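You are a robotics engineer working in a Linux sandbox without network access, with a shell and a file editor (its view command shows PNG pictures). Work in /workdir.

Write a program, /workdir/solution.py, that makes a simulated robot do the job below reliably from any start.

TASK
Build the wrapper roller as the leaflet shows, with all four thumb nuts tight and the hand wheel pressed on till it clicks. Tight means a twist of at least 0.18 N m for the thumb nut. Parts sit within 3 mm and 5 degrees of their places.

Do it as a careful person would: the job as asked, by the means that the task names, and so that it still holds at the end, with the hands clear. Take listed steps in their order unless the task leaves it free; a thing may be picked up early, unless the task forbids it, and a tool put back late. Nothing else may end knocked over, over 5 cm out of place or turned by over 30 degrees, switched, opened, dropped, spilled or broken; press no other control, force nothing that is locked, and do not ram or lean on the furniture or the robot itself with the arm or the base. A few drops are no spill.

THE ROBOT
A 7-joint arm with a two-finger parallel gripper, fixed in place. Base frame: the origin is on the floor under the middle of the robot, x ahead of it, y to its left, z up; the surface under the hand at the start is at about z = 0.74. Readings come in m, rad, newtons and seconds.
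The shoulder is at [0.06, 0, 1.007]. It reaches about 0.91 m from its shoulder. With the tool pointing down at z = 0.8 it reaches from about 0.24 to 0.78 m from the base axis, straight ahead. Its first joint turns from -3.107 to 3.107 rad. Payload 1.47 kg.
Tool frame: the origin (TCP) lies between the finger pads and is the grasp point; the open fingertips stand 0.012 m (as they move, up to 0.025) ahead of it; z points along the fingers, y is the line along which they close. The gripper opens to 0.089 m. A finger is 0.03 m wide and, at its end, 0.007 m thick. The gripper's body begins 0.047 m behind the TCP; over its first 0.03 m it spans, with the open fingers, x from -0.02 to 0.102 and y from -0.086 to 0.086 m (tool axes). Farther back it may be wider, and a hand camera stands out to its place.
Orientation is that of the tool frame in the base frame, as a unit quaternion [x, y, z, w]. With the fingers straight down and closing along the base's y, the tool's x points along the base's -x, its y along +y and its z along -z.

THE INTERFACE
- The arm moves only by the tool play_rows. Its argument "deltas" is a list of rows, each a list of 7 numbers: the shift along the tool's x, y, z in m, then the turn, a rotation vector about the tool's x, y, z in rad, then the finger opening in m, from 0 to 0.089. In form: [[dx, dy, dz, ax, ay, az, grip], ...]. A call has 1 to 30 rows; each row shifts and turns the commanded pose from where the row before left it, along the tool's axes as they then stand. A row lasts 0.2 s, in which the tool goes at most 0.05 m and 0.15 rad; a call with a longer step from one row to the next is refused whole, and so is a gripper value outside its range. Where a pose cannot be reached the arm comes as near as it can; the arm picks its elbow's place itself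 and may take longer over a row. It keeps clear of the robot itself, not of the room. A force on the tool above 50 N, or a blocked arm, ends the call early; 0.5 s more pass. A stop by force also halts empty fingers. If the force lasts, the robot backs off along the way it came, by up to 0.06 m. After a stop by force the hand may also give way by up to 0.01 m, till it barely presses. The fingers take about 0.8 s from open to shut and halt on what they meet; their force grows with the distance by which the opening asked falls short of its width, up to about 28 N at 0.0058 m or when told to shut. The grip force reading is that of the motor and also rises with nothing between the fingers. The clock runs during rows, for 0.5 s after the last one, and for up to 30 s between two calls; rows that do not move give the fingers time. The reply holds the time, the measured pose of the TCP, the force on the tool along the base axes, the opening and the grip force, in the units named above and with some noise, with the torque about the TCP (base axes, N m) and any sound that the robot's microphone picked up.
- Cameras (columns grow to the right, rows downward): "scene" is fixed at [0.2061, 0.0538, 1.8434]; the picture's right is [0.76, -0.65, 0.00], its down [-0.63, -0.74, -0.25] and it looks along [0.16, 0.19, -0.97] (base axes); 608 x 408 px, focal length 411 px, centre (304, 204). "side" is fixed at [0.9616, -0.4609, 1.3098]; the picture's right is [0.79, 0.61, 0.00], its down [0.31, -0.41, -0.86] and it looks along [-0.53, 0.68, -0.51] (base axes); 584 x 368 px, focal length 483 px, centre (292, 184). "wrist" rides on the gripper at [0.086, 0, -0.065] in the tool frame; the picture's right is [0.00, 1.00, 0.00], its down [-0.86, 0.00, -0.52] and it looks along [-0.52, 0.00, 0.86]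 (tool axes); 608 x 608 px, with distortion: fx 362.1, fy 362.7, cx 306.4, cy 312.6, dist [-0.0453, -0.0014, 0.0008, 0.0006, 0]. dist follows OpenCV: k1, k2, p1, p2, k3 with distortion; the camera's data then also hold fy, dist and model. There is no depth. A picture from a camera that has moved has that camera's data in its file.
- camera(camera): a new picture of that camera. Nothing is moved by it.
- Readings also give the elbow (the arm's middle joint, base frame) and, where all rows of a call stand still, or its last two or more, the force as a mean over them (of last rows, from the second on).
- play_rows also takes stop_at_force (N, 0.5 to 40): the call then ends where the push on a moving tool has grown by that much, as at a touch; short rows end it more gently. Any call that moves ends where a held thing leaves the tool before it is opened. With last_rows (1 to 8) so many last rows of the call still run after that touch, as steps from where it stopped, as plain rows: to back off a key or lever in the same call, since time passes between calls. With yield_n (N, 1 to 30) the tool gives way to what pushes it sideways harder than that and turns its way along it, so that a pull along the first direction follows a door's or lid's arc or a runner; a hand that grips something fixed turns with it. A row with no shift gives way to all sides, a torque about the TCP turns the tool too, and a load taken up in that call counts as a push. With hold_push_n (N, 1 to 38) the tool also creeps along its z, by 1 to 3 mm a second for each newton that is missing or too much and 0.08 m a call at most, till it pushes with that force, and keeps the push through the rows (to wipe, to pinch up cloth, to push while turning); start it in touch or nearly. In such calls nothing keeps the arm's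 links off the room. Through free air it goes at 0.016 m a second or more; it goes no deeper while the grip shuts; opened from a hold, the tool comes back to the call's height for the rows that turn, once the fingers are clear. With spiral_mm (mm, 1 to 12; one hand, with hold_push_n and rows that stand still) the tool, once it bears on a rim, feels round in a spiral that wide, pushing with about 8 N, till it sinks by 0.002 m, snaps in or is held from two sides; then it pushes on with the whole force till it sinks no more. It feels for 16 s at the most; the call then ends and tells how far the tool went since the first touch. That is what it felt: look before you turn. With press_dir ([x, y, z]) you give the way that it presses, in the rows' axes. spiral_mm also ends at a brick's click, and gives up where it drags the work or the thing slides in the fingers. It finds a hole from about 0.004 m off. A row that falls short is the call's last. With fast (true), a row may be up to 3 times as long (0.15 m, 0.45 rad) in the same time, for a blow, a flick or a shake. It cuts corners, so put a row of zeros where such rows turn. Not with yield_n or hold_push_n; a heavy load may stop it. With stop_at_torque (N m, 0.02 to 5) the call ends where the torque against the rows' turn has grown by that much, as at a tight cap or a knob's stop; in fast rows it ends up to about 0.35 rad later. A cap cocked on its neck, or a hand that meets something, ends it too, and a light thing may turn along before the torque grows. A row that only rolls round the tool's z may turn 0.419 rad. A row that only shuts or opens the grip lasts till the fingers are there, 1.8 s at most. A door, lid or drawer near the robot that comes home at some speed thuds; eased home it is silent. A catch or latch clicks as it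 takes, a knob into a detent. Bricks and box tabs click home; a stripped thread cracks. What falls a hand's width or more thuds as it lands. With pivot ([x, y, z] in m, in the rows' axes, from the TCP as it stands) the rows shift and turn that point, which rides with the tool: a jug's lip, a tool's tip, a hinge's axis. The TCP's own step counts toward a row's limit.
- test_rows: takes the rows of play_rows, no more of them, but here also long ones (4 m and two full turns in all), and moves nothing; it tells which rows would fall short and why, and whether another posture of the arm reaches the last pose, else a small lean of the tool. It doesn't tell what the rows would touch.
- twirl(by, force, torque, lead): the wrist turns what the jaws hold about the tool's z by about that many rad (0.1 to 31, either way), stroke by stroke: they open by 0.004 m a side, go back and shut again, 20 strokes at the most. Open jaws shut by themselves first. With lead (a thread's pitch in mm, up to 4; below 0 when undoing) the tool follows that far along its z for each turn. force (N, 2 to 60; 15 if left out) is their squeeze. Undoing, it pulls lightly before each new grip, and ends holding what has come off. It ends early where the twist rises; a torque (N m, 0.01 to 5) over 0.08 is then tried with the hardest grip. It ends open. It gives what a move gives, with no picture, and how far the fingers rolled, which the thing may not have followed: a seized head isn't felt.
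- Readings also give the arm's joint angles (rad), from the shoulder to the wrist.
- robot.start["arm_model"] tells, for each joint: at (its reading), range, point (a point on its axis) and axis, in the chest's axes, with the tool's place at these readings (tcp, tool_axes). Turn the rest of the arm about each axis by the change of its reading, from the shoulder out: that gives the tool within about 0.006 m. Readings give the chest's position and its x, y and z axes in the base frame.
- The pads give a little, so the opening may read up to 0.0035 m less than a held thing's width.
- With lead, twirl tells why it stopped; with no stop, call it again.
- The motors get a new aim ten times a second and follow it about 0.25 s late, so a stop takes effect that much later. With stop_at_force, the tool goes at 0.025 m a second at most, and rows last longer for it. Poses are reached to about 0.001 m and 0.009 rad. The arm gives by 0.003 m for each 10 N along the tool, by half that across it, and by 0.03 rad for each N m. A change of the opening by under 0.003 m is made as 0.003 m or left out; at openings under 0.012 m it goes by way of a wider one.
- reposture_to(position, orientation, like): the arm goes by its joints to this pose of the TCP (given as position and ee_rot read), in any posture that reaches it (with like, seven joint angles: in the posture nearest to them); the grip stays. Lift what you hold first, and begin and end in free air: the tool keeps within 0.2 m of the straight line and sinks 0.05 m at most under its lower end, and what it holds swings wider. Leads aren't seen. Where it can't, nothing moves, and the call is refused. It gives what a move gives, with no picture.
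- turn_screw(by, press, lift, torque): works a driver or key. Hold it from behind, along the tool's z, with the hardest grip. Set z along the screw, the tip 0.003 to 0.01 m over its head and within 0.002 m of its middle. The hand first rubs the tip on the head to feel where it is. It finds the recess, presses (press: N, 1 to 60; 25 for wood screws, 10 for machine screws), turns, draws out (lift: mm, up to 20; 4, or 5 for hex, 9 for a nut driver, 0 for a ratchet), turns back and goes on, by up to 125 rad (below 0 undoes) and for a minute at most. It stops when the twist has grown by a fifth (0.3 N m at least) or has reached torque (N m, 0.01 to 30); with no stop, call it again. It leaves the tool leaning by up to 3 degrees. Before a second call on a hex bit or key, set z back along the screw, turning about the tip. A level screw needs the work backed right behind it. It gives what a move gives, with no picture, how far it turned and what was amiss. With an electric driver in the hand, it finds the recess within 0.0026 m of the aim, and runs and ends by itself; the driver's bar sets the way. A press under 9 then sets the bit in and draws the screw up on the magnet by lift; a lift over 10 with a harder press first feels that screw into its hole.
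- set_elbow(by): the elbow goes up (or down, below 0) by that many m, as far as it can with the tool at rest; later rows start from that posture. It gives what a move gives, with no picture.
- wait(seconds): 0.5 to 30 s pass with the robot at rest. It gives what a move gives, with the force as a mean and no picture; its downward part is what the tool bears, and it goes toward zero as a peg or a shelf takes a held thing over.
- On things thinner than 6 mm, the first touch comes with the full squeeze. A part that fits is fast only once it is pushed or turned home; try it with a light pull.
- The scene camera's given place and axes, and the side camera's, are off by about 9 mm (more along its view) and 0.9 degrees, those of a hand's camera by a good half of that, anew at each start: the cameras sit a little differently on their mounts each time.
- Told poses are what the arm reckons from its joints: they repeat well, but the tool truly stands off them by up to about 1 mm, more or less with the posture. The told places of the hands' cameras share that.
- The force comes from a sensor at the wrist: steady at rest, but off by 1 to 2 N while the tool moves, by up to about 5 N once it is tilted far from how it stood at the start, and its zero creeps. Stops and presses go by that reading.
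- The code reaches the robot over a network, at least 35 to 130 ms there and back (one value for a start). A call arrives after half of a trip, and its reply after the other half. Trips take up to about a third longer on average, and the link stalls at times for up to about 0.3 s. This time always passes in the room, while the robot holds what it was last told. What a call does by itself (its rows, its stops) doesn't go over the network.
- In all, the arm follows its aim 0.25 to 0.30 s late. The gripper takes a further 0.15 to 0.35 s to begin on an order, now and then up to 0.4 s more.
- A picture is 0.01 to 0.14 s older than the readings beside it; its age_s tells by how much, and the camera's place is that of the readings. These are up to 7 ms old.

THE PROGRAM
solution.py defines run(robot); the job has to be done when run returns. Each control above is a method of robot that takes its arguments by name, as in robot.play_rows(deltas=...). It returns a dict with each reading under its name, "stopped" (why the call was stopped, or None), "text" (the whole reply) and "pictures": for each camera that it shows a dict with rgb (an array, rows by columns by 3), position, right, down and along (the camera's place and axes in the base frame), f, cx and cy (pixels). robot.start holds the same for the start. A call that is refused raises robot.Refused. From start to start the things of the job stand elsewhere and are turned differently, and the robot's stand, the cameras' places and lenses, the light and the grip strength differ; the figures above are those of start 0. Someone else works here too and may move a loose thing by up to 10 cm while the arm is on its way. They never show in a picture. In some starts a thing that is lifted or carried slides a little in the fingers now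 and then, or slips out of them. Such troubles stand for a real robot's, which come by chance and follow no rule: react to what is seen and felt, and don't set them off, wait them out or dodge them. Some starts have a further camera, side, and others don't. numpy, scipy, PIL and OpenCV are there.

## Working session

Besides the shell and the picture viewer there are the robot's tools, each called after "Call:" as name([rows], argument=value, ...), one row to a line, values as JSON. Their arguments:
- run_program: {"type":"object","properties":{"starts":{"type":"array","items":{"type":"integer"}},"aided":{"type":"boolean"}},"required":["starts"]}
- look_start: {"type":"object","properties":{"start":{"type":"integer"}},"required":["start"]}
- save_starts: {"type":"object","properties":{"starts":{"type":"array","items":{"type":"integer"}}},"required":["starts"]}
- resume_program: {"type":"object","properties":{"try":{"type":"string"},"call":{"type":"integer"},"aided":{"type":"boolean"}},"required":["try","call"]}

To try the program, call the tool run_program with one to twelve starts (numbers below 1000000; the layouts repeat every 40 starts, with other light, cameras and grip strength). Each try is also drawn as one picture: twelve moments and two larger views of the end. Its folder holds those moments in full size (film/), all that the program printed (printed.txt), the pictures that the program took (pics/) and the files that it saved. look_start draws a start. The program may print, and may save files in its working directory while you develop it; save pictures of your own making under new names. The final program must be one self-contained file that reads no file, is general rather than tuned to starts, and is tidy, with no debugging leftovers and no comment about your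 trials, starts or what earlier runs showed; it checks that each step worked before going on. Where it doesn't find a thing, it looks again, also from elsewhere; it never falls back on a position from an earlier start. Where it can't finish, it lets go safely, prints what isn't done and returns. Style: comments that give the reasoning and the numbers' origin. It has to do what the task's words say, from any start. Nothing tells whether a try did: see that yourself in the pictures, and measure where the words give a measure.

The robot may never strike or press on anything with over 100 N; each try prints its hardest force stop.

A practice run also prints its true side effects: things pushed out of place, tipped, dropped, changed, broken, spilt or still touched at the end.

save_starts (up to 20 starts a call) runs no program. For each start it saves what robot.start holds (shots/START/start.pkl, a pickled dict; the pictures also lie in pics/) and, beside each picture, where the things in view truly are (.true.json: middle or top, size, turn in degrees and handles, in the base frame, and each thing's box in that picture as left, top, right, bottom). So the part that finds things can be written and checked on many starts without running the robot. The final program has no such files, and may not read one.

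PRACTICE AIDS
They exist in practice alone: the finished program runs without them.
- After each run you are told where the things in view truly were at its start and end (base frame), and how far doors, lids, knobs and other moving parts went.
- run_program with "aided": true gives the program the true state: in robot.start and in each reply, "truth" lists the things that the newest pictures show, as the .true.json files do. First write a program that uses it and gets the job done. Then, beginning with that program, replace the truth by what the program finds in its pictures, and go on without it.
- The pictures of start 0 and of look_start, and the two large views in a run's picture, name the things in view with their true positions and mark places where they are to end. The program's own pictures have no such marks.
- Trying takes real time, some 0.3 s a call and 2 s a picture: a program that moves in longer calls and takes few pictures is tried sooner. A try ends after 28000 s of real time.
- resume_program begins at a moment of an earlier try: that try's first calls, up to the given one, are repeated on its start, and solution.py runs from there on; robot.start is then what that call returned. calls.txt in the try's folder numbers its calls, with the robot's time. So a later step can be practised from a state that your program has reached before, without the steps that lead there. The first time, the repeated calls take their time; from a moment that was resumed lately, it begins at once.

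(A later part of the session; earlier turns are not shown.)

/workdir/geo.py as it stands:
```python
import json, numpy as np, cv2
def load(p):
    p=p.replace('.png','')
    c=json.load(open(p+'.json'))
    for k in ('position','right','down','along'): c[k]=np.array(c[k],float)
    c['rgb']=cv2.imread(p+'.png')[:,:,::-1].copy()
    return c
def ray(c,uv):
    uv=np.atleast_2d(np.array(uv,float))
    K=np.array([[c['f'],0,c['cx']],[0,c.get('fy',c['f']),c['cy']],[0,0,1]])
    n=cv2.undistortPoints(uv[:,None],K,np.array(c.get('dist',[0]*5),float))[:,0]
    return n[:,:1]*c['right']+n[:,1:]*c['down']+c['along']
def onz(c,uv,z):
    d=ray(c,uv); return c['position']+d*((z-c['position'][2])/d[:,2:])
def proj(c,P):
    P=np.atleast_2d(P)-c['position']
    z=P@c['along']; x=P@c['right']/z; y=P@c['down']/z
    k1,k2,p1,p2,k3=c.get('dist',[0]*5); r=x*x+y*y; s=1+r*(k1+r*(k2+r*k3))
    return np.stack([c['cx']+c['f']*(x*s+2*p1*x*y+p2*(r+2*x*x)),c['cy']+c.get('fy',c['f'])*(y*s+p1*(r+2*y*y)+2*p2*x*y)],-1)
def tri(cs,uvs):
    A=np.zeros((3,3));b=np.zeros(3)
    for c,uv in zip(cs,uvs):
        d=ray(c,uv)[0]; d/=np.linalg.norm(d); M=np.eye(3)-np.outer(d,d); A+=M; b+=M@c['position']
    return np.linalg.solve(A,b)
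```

```bash
cd /workdir && cat src/x_data.py && cat mfit.py && cat m_frame.py m_parts.py
```

```text
WIDEST=89
import json
CAMERA=np.array([86,0,-65.]); ALONG=np.array([-0.5167,0,0.8561])
def run(robot):
    a=Arm(robot); known=[]; log=[]
    def shot(tag,cam='wrist'):
        r=robot.camera(camera=cam)
        for t in r['truth']:
            if not any(k['name']==t['name'] and norm(np.subtract(k['centre'],t['centre']))<.004 for k in known): known.append(t)
        log.append(dict(tag=tag,cam=cam,position=a.reply['position'],ee_rot=a.reply['ee_rot'],opening=a.reply['opening'],truth=r['truth']))
    def go(T):
        if spare_reach(T)<8: return False
        if not a.travel(T,min(960,T[2,3]+40)): print('stopped',a.reply['stopped'])
        e=inv(T)@a.pose
        if norm(e[:3,3])>2.5 or norm(rotvec(e))>.015 or abs(a.reply['joint angles'][2])>.45: print('off',np.round(e[:3,3],1),np.round(rotvec(e),3),a.reply['joint angles'])
        return True
    def eye(target,dist,heading,tilt):
        T=downward([0,0,0],heading,tilt); return shifted(T,target-T[:3,:3]@(CAMERA+ALONG*dist))
    def ring(r,azs,tilt):
        for az in azs:
            if go(eye(np.array([60+r*np.cos(az),r*np.sin(az),1140]),0,az+np.pi,D(tilt))): shot('survey')
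            else: print('no survey',r,az)
    ring(420,D([100,66,32,-2,-36,-70]),-22)
    f=[k for k in known if 'frame' in k['name']][0]; az=np.arctan2(f['centre'][1],f['centre'][0]-.06)
    ring(600,az+D([-42,-18,6,30,54]),-26)
    f=[k for k in known if 'frame' in k['name']][0]; F=pose(*np.array(f['centre'][:2])*1e3,740,D(f['yaw']))@pose(10,-8.5)
    az=np.arctan2(F[1,3],F[0,3]-60)
    for h,tilt,d in ((30,0,260),(80,-20,230),(130,10,250),(180,-25,220),(230,10,250),(280,-20,230),(330,10,260)):
        for t in (tilt,tilt-10,tilt+10,tilt-20,tilt+20):
            if go(eye(F[:3,3]+60*UP,d,az+D(h),D(t))): shot('frame'); break
        else: print('no frame view',h)
    for k in list(known):
        if not any(n in k['name'] for n in ('bearing','yoke','nut','guard','feed','hand wheel','drive roller','upper roller')): continue
        c=np.array(k['centre'])*1e3; az=np.arctan2(c[1],c[0]-60)
        for t in (0,-10,-20,-30):
            T=eye(c,200,az+np.pi+D(np.random.uniform(-40,40)),D(t)); T=shifted(T,UP*max(0,900-T[2,3]))
            if go(T): shot(k['name']); break
    json.dump(dict(known=known,log=log),open('data.json','w')); print(len(known))
D=np.radians
"development tool: parametric edge fit for measuring the parts"
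import numpy as np, cv2, json
from scipy.spatial.transform import Rotation as Rot
from geo import load
def pose(x=0,y=0,z=0,yaw=0,rx=0,ry=0):
    T=np.eye(4); T[:3,:3]=Rot.from_euler('ZYX',[yaw,ry,rx]).as_matrix(); T[:3,3]=x,y,z; return T
def tw(v):
    T=np.eye(4); T[:3,:3]=Rot.from_rotvec(v[3:6]).as_matrix(); T[:3,3]=v[:3]; return T
def ap(T,X): return X@T[:3,:3].T+T[:3,3]
AX={'z':[0,1,2],'x':[2,0,1],'y':[1,2,0]}
def prism(poly,a,b,axis='z',poly2=None,lines=True):
    "convex ccw polygon in (x,y) for z, (y,z) for x, (z,x) for y"
    p=np.array(poly,float); q=p if poly2 is None else np.array(poly2,float); n=len(p)
    lo=np.c_[p,np.full(n,a)][:,AX[axis]]; hi=np.c_[q,np.full(n,b)][:,AX[axis]]
    up=np.array([0,0,1.])[AX[axis]]
    side=np.cross(np.roll(lo,-1,0)-lo,hi-lo); side/=np.linalg.norm(side,axis=1)[:,None]
    N=np.vstack([side,up,-up]); D=np.r_[(side*lo).sum(1),b,-a]
    U=np.tile(up,(n,1))
    A=np.vstack([lo,hi,lo]); B=np.vstack([np.roll(lo,-1,0),np.roll(hi,-1,0),hi])
    n1=np.vstack([side]*3); n2=np.vstack([-U,U,np.roll(side,1,0)])
    return dict(N=N,D=D,A=A,B=B,n1=n1,n2=n2,solid=True)
def box(x0,x1,y0,y1,z0,z1): return prism([(x0,y0),(x1,y0),(x1,y1),(x0,y1)],z0,z1)
def ngon(u,v,r,n=24,ph=0):
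    t=np.arange(n)*2*np.pi/n+ph; return np.c_[u+r*np.cos(t),v+r*np.sin(t)]
def cyl(u,v,r,a,b,axis='z',r2=None,n=24,ph=0): return prism(ngon(u,v,r,n,ph),a,b,axis,None if r2 is None else ngon(u,v,r2,n,ph))
def line(P,normal):
    P=np.array(P,float); n=np.tile(np.array(normal,float),(len(P)-1,1))
    return dict(A=P[:-1],B=P[1:],n1=n,n2=n,solid=False)
def ring(u,v,r,w,axis='z',sign=1):
    p=ngon(u,v,r,16); p=np.vstack([p,p[:1]]); return line(np.c_[p,np.full(17,w)][:,AX[axis]],np.array([0,0,sign])[AX[axis]])
def moved(s,T):
    s=dict(s); R=T[:3,:3]
    for k in 'AB': s[k]=ap(T,s[k])
    for k in ('n1','n2'): s[k]=s[k]@R.T
    if s['solid']: s['N']=s['N']@R.T; s['D']=s['D']+s['N']@T[:3,3]
    return s
class Model:
    def __init__(m,parts,step=2.,like=None):
        A,B,n1,n2=(np.vstack([s[k] for s in parts]) for k in ('A','B','n1','n2'))
        drawn=np.concatenate([np.full(len(s['A']),not s['solid']) for s in parts])
        m.solids=[(s['N'],s['D']) for s in parts if s['solid']]
        L=np.linalg.norm(B-A,axis=1)
        m.k=like.k if like else np.maximum(1,np.round(L/step)).astype(int)
        i=np.repeat(np.arange(len(A)),m.k); f=np.concatenate([(np.arange(k)+.5)/k for k in m.k])
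        m.X=A[i]+(B-A)[i]*f[:,None]; m.T=((B-A)/L[:,None])[i]; m.n1=n1[i]; m.n2=n2[i]
        m.drawn=drawn[i]; m.sharp=((m.n1*m.n2).sum(1)<.75)|m.drawn; m.len=(L/m.k)[i]
        if like: m.ok=like.ok; return
        e=.3; q1,q2,q3=(m.inside(m.X+e*d) for d in (m.n1-m.n2,m.n2-m.n1,m.n1+m.n2))
        m.ok=~((q1^q2)&~q3&m.sharp&~m.drawn)
    def inside(m,X): return np.any([(X@N.T<D).all(1) for N,D in m.solids],0)
    def hides(m,X,C):
        out=np.zeros(len(X),bool); V=C-X; V/=np.linalg.norm(V,axis=1)[:,None]
        for N,D in m.solids:
            den=V@N.T; t=(D-.15-X@N.T)/np.where(abs(den)<1e-9,1e-9,den)
            out|=np.where(den<=-1e-9,t,0).max(1).clip(0)<np.where(den>-1e-9,t,1e9).min(1)
        return out
    def visible(m,C):
        f1=((C-m.X)*m.n1).sum(1)>0; f2=((C-m.X)*m.n2).sum(1)>0
        i=np.flatnonzero(m.ok&np.where(m.sharp,f1|f2,f1^f2))
        return i[~m.hides(m.X[i],C)]
class View:
    def __init__(v,path):
        c=load(path); v.c=c; v.name=path; v.img=cv2.GaussianBlur(c['rgb'].astype(np.float32),(0,0),.6)
        T=np.eye(4); T[:3,:3]=Rot.from_matrix(np.c_[c['right'],c['down'],c['along']]).as_matrix(); T[:3,3]=c['position']*1e3; v.T=T
    def px(v,P):
        c=v.c; z=np.maximum(P[:,2],1); x=P[:,0]/z; y=P[:,1]/z
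        k1,k2,p1,p2,k3=c.get('dist',[0]*5); r=np.minimum(x*x+y*y,3); s=1+r*(k1+r*(k2+r*k3))
        return np.stack([c['cx']+c['f']*(x*s+2*p1*x*y+p2*(r+2*x*x)),c['cy']+c.get('fy',c['f'])*(y*s+p1*(r+2*y*y)+2*p2*x*y)],-1)
FM=np.zeros((608,608),np.uint8)
cv2.fillPoly(FM,[np.array([(112,400),(146,400),(170,465),(130,608),(0,608),(0,545)]),np.array([(444,400),(476,400),(608,545),(608,608),(470,608),(422,465)])],1)
def search(v,uv,n,L):
    s=np.arange(-L-1,L+1.01,.5); t=np.c_[-n[:,1],n[:,0]]; prof=0
    for k in (-1,0,1):
        P=(uv[:,None]+n[:,None]*s[None,:,None]+k*t[:,None]).astype(np.float32)
        prof=prof+cv2.remap(v.img,P[...,0],P[...,1],cv2.INTER_LINEAR,borderMode=cv2.BORDER_REPLICATE)/3
    g=np.linalg.norm(prof[:,2:]-prof[:,:-2],axis=2); s=s[1:-1]
    a,b,c=g[:,:-2],g[:,1:-1],g[:,2:]; s=s[1:-1]
    sc=np.where((b>a)&(b>=c)&(b>4),np.sqrt(b)*np.exp(-.5*(s/(L*.6))**2),0); j=sc.argmax(1); r=np.arange(len(j))
    a,b,c=a[r,j],b[r,j],c[r,j]
    d=s[j]+.25*(a-c)/np.minimum(a-2*b+c,-1e-6)
    return d,np.where(sc[r,j]>0,np.minimum(1,b/25),0)
def fit(build,par,free,views,Ls=(10,7,5,3,2,2),step=2,prior=None,quiet=False,mask=FM):
    """build(par)->(solids,T); par has cam0..5 (mm, rad)"""
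    par=dict(par); p0=dict(par)
    def state(p,like=None):
        s,T=build(p); return Model(s,step,like),T,tw(np.array([p['c%d'%i] for i in range(6)])*[1,1,1,1e-3,1e-3,1e-3])
    def vt(p,k): return tw(np.array([p.get('v%d_%d'%(k,i),0) for i in range(3)]+[0,0,0]))
    for L in Ls:
        m,T,E=state(par); obs=[]
        for k,v in enumerate(views):
            M=np.linalg.inv(vt(par,k)@v.T@E)@T; i=m.visible(np.linalg.inv(M)[:3,3])
            uv=v.px(ap(M,m.X[i])); t=v.px(ap(M,m.X[i]+m.T[i]*.2))-uv; ln=np.linalg.norm(t,axis=1); t/=ln[:,None]+1e-9; n=np.c_[t[:,1],-t[:,0]]
            H,W=v.img.shape[:2]
            ok=(uv.min(1)>3)&(uv[:,0]<W-4)&(uv[:,1]<H-4); 
            if mask is not None: ok[ok]&=mask[uv[ok,1].astype(int),uv[ok,0].astype(int)]==0
            i,uv,n,ln=i[ok],uv[ok],n[ok],ln[ok]
            if len(i)==0: obs.append((i,uv,n,np.zeros(0))); continue
            d,w=search(v,uv,n,L); obs.append((i,uv+n*d[:,None],n,w*np.minimum(1,ln*5*m.len[i]/3)))
        def res(p):
            mm,T,E=state(p,m)
            return np.concatenate([((v.px(ap(np.linalg.inv(vt(p,k)@v.T@E)@T,mm.X[i]))-uv)*n).sum(1) for k,(v,(i,uv,n,w)) in enumerate(zip(views,obs))])
        r=res(par); w0=np.concatenate([o[3] for o in obs])
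        J=np.stack([(res({**par,k:par.get(k,0)+1e-2})-r)/1e-2 for k in free],1)
        lam=np.array([(prior or {}).get(k,.02) for k in free]); off=np.array([par.get(k,0)-p0.get(k,0) for k in free])
        dx=np.zeros(len(free))
        for it in range(8):
            e=r+J@dx; w=w0/(1+(e/(L*.2))**2)
            Hs=(J.T*w)@J+np.diag(lam); dx=-np.linalg.solve(Hs,(J.T*w)@r+lam*off)
        for k,d in zip(free,dx): par[k]=par.get(k,0)+d
    if not quiet:
        sd=np.sqrt(np.diag(np.linalg.inv(Hs)))
        print('rms %.2f inl %.2f'%(np.sqrt((w*e*e).sum()/w.sum()),(w0*(abs(e)<.7)).sum()/w0.sum()),' '.join('%s=%.2f(%.2f)'%(k,par[k],s) for k,s in zip(free,sd) if k[0]!='v'))
    return par
def draw(build,par,views,out,cols=3,size=600,step=1,pad=15):
    from mont import montage
    s,T=build(par); m=Model(s,step); E=tw(np.array([par['c%d'%i] for i in range(6)])*[1,1,1,1e-3,1e-3,1e-3]); ims=[]
    for k,v in enumerate(views):
        M=np.linalg.inv(tw(np.array([par.get('v%d_%d'%(k,i),0) for i in range(3)]+[0,0,0]))@v.T@E)@T; uv=v.px(ap(M,m.X[m.visible(np.linalg.inv(M)[:3,3])]))
        lo=uv.min(0).clip(0,607)-pad; hi=uv.max(0).clip(0,607)+pad; c=(lo+hi)/2; sc=size/(hi-lo).max()
        A=np.array([[sc,0,size/2-sc*c[0]],[0,sc,size/2-sc*c[1]]])
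        im=cv2.warpAffine(v.c['rgb'][:,:,::-1].copy(),A,(size,size),flags=cv2.INTER_CUBIC)
        for p in uv@A[:,:2].T+A[:,2]: cv2.circle(im,(int(p[0]*16),int(p[1]*16)),14,(0,255,0),-1,cv2.LINE_AA,4)
        ims.append(im)
    montage(ims,out,cols)
from mfit import *
import pickle
def frame(p):
    s=[box(p['x0'],p['x1'],p['y0'],p['y1'],0,p['h'])]
    for x in (-p['tx'],p['tx']):
        s.append(box(x-p['t'],x+p['t'],-p['si'],p['si'],p['h'],p['floor']))
        for g in (-1,1):
            a,b=sorted([g*p['si'],g*p['so']]); s.append(box(x-p['t'],x+p['t'],a,b,p['h'],p['top']))
            s.append(cyl(x,g*p['sy'],p['sr'],p['top'],p['stop']))
    for g in (-1,1):
        s.append(cyl(g*p['px'],p['py'],p['pr'],p['h'],p['ptop']))
        s.append(cyl(p['gx'],g*p['gy'],p['gr'],p['h'],p['gtop']))
    return s,pose(p['x'],p['y'],p['z'],np.radians(p['yaw']))
if __name__=='__main__':
    V=[View('runs/003_start0/pics/%03d_wrist'%n) for n in (7,11,14,18,21,25,28,32,36,39,43,46)]
    p=dict(x0=-132,x1=112,y0=-57,y1=70,h=10,tx=81,t=7,si=12.5,so=38,floor=30,top=116,sy=28,sr=3,stop=138,px=43,py=49,pr=3.5,ptop=34,gx=-115,gy=12,gr=3.5,gtop=30,x=515+.707*(10-6),y=214+.707*(-10-6),z=740,yaw=-45,**{'c%d'%i:0 for i in range(6)})
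    C=['c%d'%i for i in range(6)]
    p=fit(frame,p,['x','y','yaw']+C,V,(14,10,8,6),step=3)
    dims='x0 x1 y0 y1 h tx t si so floor top sy sr stop px py pr ptop gx gy gr gtop'.split()
    p=fit(frame,p,['x','y','yaw']+C+dims,V,(10,8,6,4,3,2,2),step=3)
    draw(frame,p,V[::2],'v/a.png',step=2)
    pickle.dump(p,open('pf.pkl','wb'))
from m_frame import *
C=['c%d'%i for i in range(6)]
def P(p): return pose(p['x'],p['y'],p['z'],np.radians(p['yaw']))
def bearing(p):
    s=[box(-p['w']+p['f'],p['w']-p['f'],-p['c'],p['c'],0,p['h'])]
    for g in (-1,1):
        a,b=sorted([g*p['w'],g*(p['w']-p['f'])]); s.append(box(a,b,-p['l'],p['l'],0,p['h']))
    if 'g' in p:
        for g in (-1,1): s.append(line([(-p['w'],g*p['g'],p['h']),(p['w'],g*p['g'],p['h'])],(0,0,1)))
    return s,P(p)
def yoke(p):
    s=[box(-p['w'],p['w'],-p['sy'],p['sy'],0,p['h']),box(-p['bw'],p['bw'],-p['bl'],p['bl'],p['h'],p['bh'])]
    for g in (-1,1): s+=[cyl(0,g*p['sy'],p['r'],0,p['h']),ring(0,g*p['sy'],p['hr'],p['h'])]
    return s,P(p)
def nut(p):
    return [cyl(0,0,p['r'],p['n'],p['h'],n=12),cyl(0,0,p['nr'],0,p['n']),ring(0,0,p['hr'],p['h'])],P(p)
def guard(p):
    s=[box(p['x0'],p['x1'],-p['w'],p['w'],0,p['h'])]
    for g in (-1,1): s+=[cyl(0,g*p['gy'],p['r'],0,p['sh']),ring(0,g*p['gy'],p['hr'],p['sh'])]
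    return s,P(p)
def table(p):
    s=[box(-p['l'],p['l'],p['y0'],p['y1'],p['z0'],p['z1']),box(-p['fl'],p['fl'],p['f0'],p['f1'],0,p['fh'])]
    for g in (-1,1):
        a,b=sorted([g*p['l'],g*(p['l']-p['t'])])
        s+=[box(a,b,p['y0'],p['y1'],p['z1'],p['h']),cyl(g*p['px'],0,p['r'],0,p['sh']),cyl(g*p['px'],0,p['lr'],p['sh'],p['z0'])]
    return s,P(p)
def wheel(p):
    s=[cyl(0,p['zc'],p['r'],-p['t'],p['t'],'x',n=32),ring(0,p['zc'],p['hr'],-p['t'],'x',-1),cyl(p['hy'],p['zc']+p['hz'],p['h1'],p['t'],p['hl'],'x',r2=p['h2'],n=16)]
    s+=[box(p['b0'],p['b1'],-p['bw'],p['bw'],0,p['bh'])]
    return s,P(p)
def roller(p,pre=''):
    zc=p['zc']
    s=[cyl(0,zc,p['r'],-p['l'],p['l'],'x',n=32),cyl(0,zc,p['sr'],p['g1'],p['e'],'x'),cyl(0,zc,p['gr'],p['g0'],p['g1'],'x')]
    return s,P(p)
if __name__=='__main__':
    f=pickle.load(open('pf2.pkl','rb'))
    # z of the table is known to be 740: pin plate thickness by the overall height
    f.update(h=12,floor=38,top=116.5,stop=136)
    V=[View('runs/003_start0/pics/%03d_wrist'%n) for n in (7,11,14,18,21,25,28,32,36,39,43,46,193,211,206,215,144,184)]
    f=fit(frame,f,['x','y','yaw']+C+['top','floor','stop','ptop','gtop'],V,(4,3,2,2),step=3)
    c0={k:f[k] for k in C}
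    V=[View('runs/004_start5/pics/%03d_wrist'%n) for n in (15,20,23,27,31,35,38)]
    g=dict(f,x=540-8.5,y=-181-10,yaw=-91,**{k:0 for k in C})
    g=fit(frame,g,['x','y','yaw']+C,V,(14,10,8,6,4,3,2),step=3)
    g=fit(frame,g,['x','y','yaw']+C+['top','floor','stop','ptop','gtop','h'],V,(3,2),step=3)
    c5={k:g[k] for k in C}
    pickle.dump((c0,c5),open('cal.pkl','wb'))
    draw(frame,g,V[1:],'v/a.png',step=2)
```

```bash
cd /workdir && cat geo.py mont.py src/x_mech.py && ls runs/019_start3 runs/019_start3/pics | head -60 && cat runs/019_start3/printed.txt | head -60
```

```text
import json, numpy as np, cv2
def load(p):
    p=p.replace('.png','')
    c=json.load(open(p+'.json'))
    for k in ('position','right','down','along'): c[k]=np.array(c[k],float)
    c['rgb']=cv2.imread(p+'.png')[:,:,::-1].copy()
    return c
def ray(c,uv):
    uv=np.atleast_2d(np.array(uv,float))
    K=np.array([[c['f'],0,c['cx']],[0,c.get('fy',c['f']),c['cy']],[0,0,1]])
    n=cv2.undistortPoints(uv[:,None],K,np.array(c.get('dist',[0]*5),float))[:,0]
    return n[:,:1]*c['right']+n[:,1:]*c['down']+c['along']
def onz(c,uv,z):
    d=ray(c,uv); return c['position']+d*((z-c['position'][2])/d[:,2:])
def proj(c,P):
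    P=np.atleast_2d(P)-c['position']
    z=P@c['along']; x=P@c['right']/z; y=P@c['down']/z
    k1,k2,p1,p2,k3=c.get('dist',[0]*5); r=x*x+y*y; s=1+r*(k1+r*(k2+r*k3))
    return np.stack([c['cx']+c['f']*(x*s+2*p1*x*y+p2*(r+2*x*x)),c['cy']+c.get('fy',c['f'])*(y*s+p1*(r+2*y*y)+2*p2*x*y)],-1)
def tri(cs,uvs):
    A=np.zeros((3,3));b=np.zeros(3)
    for c,uv in zip(cs,uvs):
        d=ray(c,uv)[0]; d/=np.linalg.norm(d); M=np.eye(3)-np.outer(d,d); A+=M; b+=M@c['position']
    return np.linalg.solve(A,b)
import sys, cv2, numpy as np
def montage(files, out, cols=2, scale=1.0, crop=None, label=True):
    ims=[]
    for f in files:
        im=cv2.imread(f) if isinstance(f,str) else f
        if im is None: continue
        if crop: im=im[crop[1]:crop[3],crop[0]:crop[2]]
        im=cv2.resize(im,None,fx=scale,fy=scale,interpolation=cv2.INTER_CUBIC if scale>1 else cv2.INTER_AREA)
        if label and isinstance(f,str): cv2.putText(im,'/'.join(f.split('/')[-3:]).replace('pics/','').replace('.png',''),(3,14),0,0.45,(0,255,255),1)
        ims.append(im)
    h=max(i.shape[0] for i in ims); w=max(i.shape[1] for i in ims)
    rows=(len(ims)+cols-1)//cols
    M=np.zeros((rows*h,cols*w,3),np.uint8)
    for k,i in enumerate(ims):
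        M[k//cols*h:k//cols*h+i.shape[0],k%cols*w:k%cols*w+i.shape[1]]=i
    cv2.imwrite(out,M)
if __name__=='__main__':
    out,cols,scale=sys.argv[1],int(sys.argv[2]),float(sys.argv[3])
    a=sys.argv[4:]; crop=None
    if a[0].startswith('c='): crop=[int(x) for x in a[0][2:].split(',')]; a=a[1:]
    montage(a,out,cols,scale,crop)
def run(robot):
    F=pose(513.6,198.9,740,D(-44.97)); x=X(robot,F); a=x.a
    for hd in (-90,):
        T=F@pose(85,-28.5,126)@downward([0,0,7+tip_length(26)],D(hd+12))
        a.move(shifted(T,20*UP)); a.move(T,step=10,stop_at_force=4); x.say('down'); a.fingers(0); x.say('shut')
        for sg,n in ((1,14),(-1,26),(1,26)):
          for i in range(n):
            a.move(a.aim@spin([0,0,.02*sg])); print(sg,i,'%.1f'%np.degrees(wrap(yaw_of(a.pose)-yaw_of(T))),'%.2f'%a.reply['ft_torque'][2],'%.1f'%a.opening,end=' | ' if i%4<3 else '\n')
        a.fingers(36)
    a.move(shifted(a.aim,30*UP)); x.shot(); x.shot('side')
runs/019_start3:
calls.txt
data.json
film
film.png
pics
printed.txt
solution.py

runs/019_start3/pics:
000_scene.json
000_scene.png
000_side.json
000_side.png
000_wrist.json
000_wrist.png
005_wrist.json
005_wrist.png
008_wrist.json
008_wrist.png
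013_wrist.json
013_wrist.png
017_wrist.json
017_wrist.png
021_wrist.json
021_wrist.png
025_wrist.json
025_wrist.png
031_wrist.json
031_wrist.png
035_wrist.json
035_wrist.png
040_wrist.json
040_wrist.png
044_wrist.json
044_wrist.png
049_wrist.json
049_wrist.png
056_wrist.json
056_wrist.png
059_wrist.json
059_wrist.png
063_wrist.json
063_wrist.png
067_wrist.json
067_wrist.png
070_wrist.json
070_wrist.png
075_wrist.json
075_wrist.png
080_wrist.json
080_wrist.png
086_wrist.json
086_wrist.png
091_wrist.json
091_wrist.png
096_wrist.json
096_wrist.png
099_wrist.json
099_wrist.png
16
```

```bash
cd /workdir && python3 mont.py v/a.png 4 0.66 $(ls runs/019_start3/pics/*_wrist.png | head -12) && python3 -c "
import json
d=json.load(open('runs/019_start3/data.json'))
for k in d['known']: print(k)
print([l['tag'] for l in d['log']])
"
```

```text
{'name': 'red roller frame', 'centre': [0.473, 0.331, 0.809], 'size': [0.244, 0.127, 0.138], 'yaw': -45.0, 'tilt': 0, 'foot_top_z': [0.74, 0.878]}
{'name': 'brass bearing', 'centre': [0.307, 0.233, 0.749], 'size': [0.021, 0.032, 0.018], 'yaw': 34.0, 'tilt': 0, 'foot_top_z': [0.74, 0.758]}
{'name': 'brass bearing', 'centre': [0.128, 0.418, 0.749], 'size': [0.021, 0.032, 0.018], 'yaw': -97.0, 'tilt': 0, 'foot_top_z': [0.74, 0.758]}
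{'name': 'white bearing', 'centre': [-0.002, 0.5, 0.755], 'size': [0.021, 0.032, 0.031], 'yaw': -133.0, 'tilt': 0, 'foot_top_z': [0.74, 0.771]}
{'name': 'white bearing', 'centre': [0.189, 0.297, 0.755], 'size': [0.021, 0.032, 0.031], 'yaw': -134.0, 'tilt': 0, 'foot_top_z': [0.74, 0.771]}
{'name': 'black bearing', 'centre': [0.269, 0.187, 0.754], 'size': [0.021, 0.032, 0.028], 'yaw': -161.0, 'tilt': 0, 'foot_top_z': [0.74, 0.768]}
{'name': 'black bearing', 'centre': [0.159, 0.374, 0.754], 'size': [0.021, 0.032, 0.028], 'yaw': 130.0, 'tilt': 0, 'foot_top_z': [0.74, 0.768]}
{'name': 'drive roller', 'centre': [0.24, 0.469, 0.761], 'size': [0.03, 0.03, 0.225], 'yaw': -54.0, 'tilt': 90, 'foot_top_z': [0.746, 0.776]}
{'name': 'upper roller', 'centre': [0.283, 0.513, 0.761], 'size': [0.03, 0.03, 0.203], 'yaw': -54.0, 'tilt': 90, 'foot_top_z': [0.746, 0.776]}
{'name': 'steel yoke', 'centre': [0.081, 0.563, 0.75], 'size': [0.018, 0.074, 0.02], 'yaw': 126.0, 'tilt': 0, 'foot_top_z': [0.74, 0.76]}
{'name': 'steel yoke', 'centre': [0.458, 0.16, 0.75], 'size': [0.018, 0.074, 0.02], 'yaw': -45.0, 'tilt': 0, 'foot_top_z': [0.74, 0.76]}
{'name': 'feed table', 'centre': [0.653, 0.177, 0.777], 'size': [0.132, 0.052, 0.074], 'yaw': 115.0, 'tilt': 0, 'foot_top_z': [0.74, 0.814]}
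{'name': 'teal gear guard', 'centre': [0.52, 0.116, 0.79], 'size': [0.03, 0.046, 0.099], 'yaw': -157.0, 'tilt': 0, 'foot_top_z': [0.74, 0.839]}
{'name': 'thumb nut', 'centre': [0.535, 0.412, 0.749], 'size': [0.027, 0.027, 0.018], 'yaw': -75.0, 'tilt': 0, 'foot_top_z': [0.74, 0.758]}
{'name': 'thumb nut', 'centre': [0.422, 0.022, 0.749], 'size': [0.027, 0.027, 0.018], 'yaw': 9.0, 'tilt': 0, 'foot_top_z': [0.74, 0.758]}
{'name': 'thumb nut', 'centre': [0.227, 0.369, 0.749], 'size': [0.027, 0.027, 0.018], 'yaw': -9.0, 'tilt': 0, 'foot_top_z': [0.74, 0.758]}
['survey', 'survey', 'survey', 'survey', 'survey', 'survey', 'survey', 'survey', 'survey', 'survey', 'survey', 'frame', 'frame', 'frame', 'frame', 'frame', 'frame', 'frame', 'brass bearing', 'brass bearing', 'white bearing', 'white bearing', 'black bearing', 'black bearing', 'drive roller', 'upper roller', 'steel yoke', 'steel yoke', 'feed table', 'teal gear guard', 'thumb nut', 'thumb nut', 'thumb nut']
```

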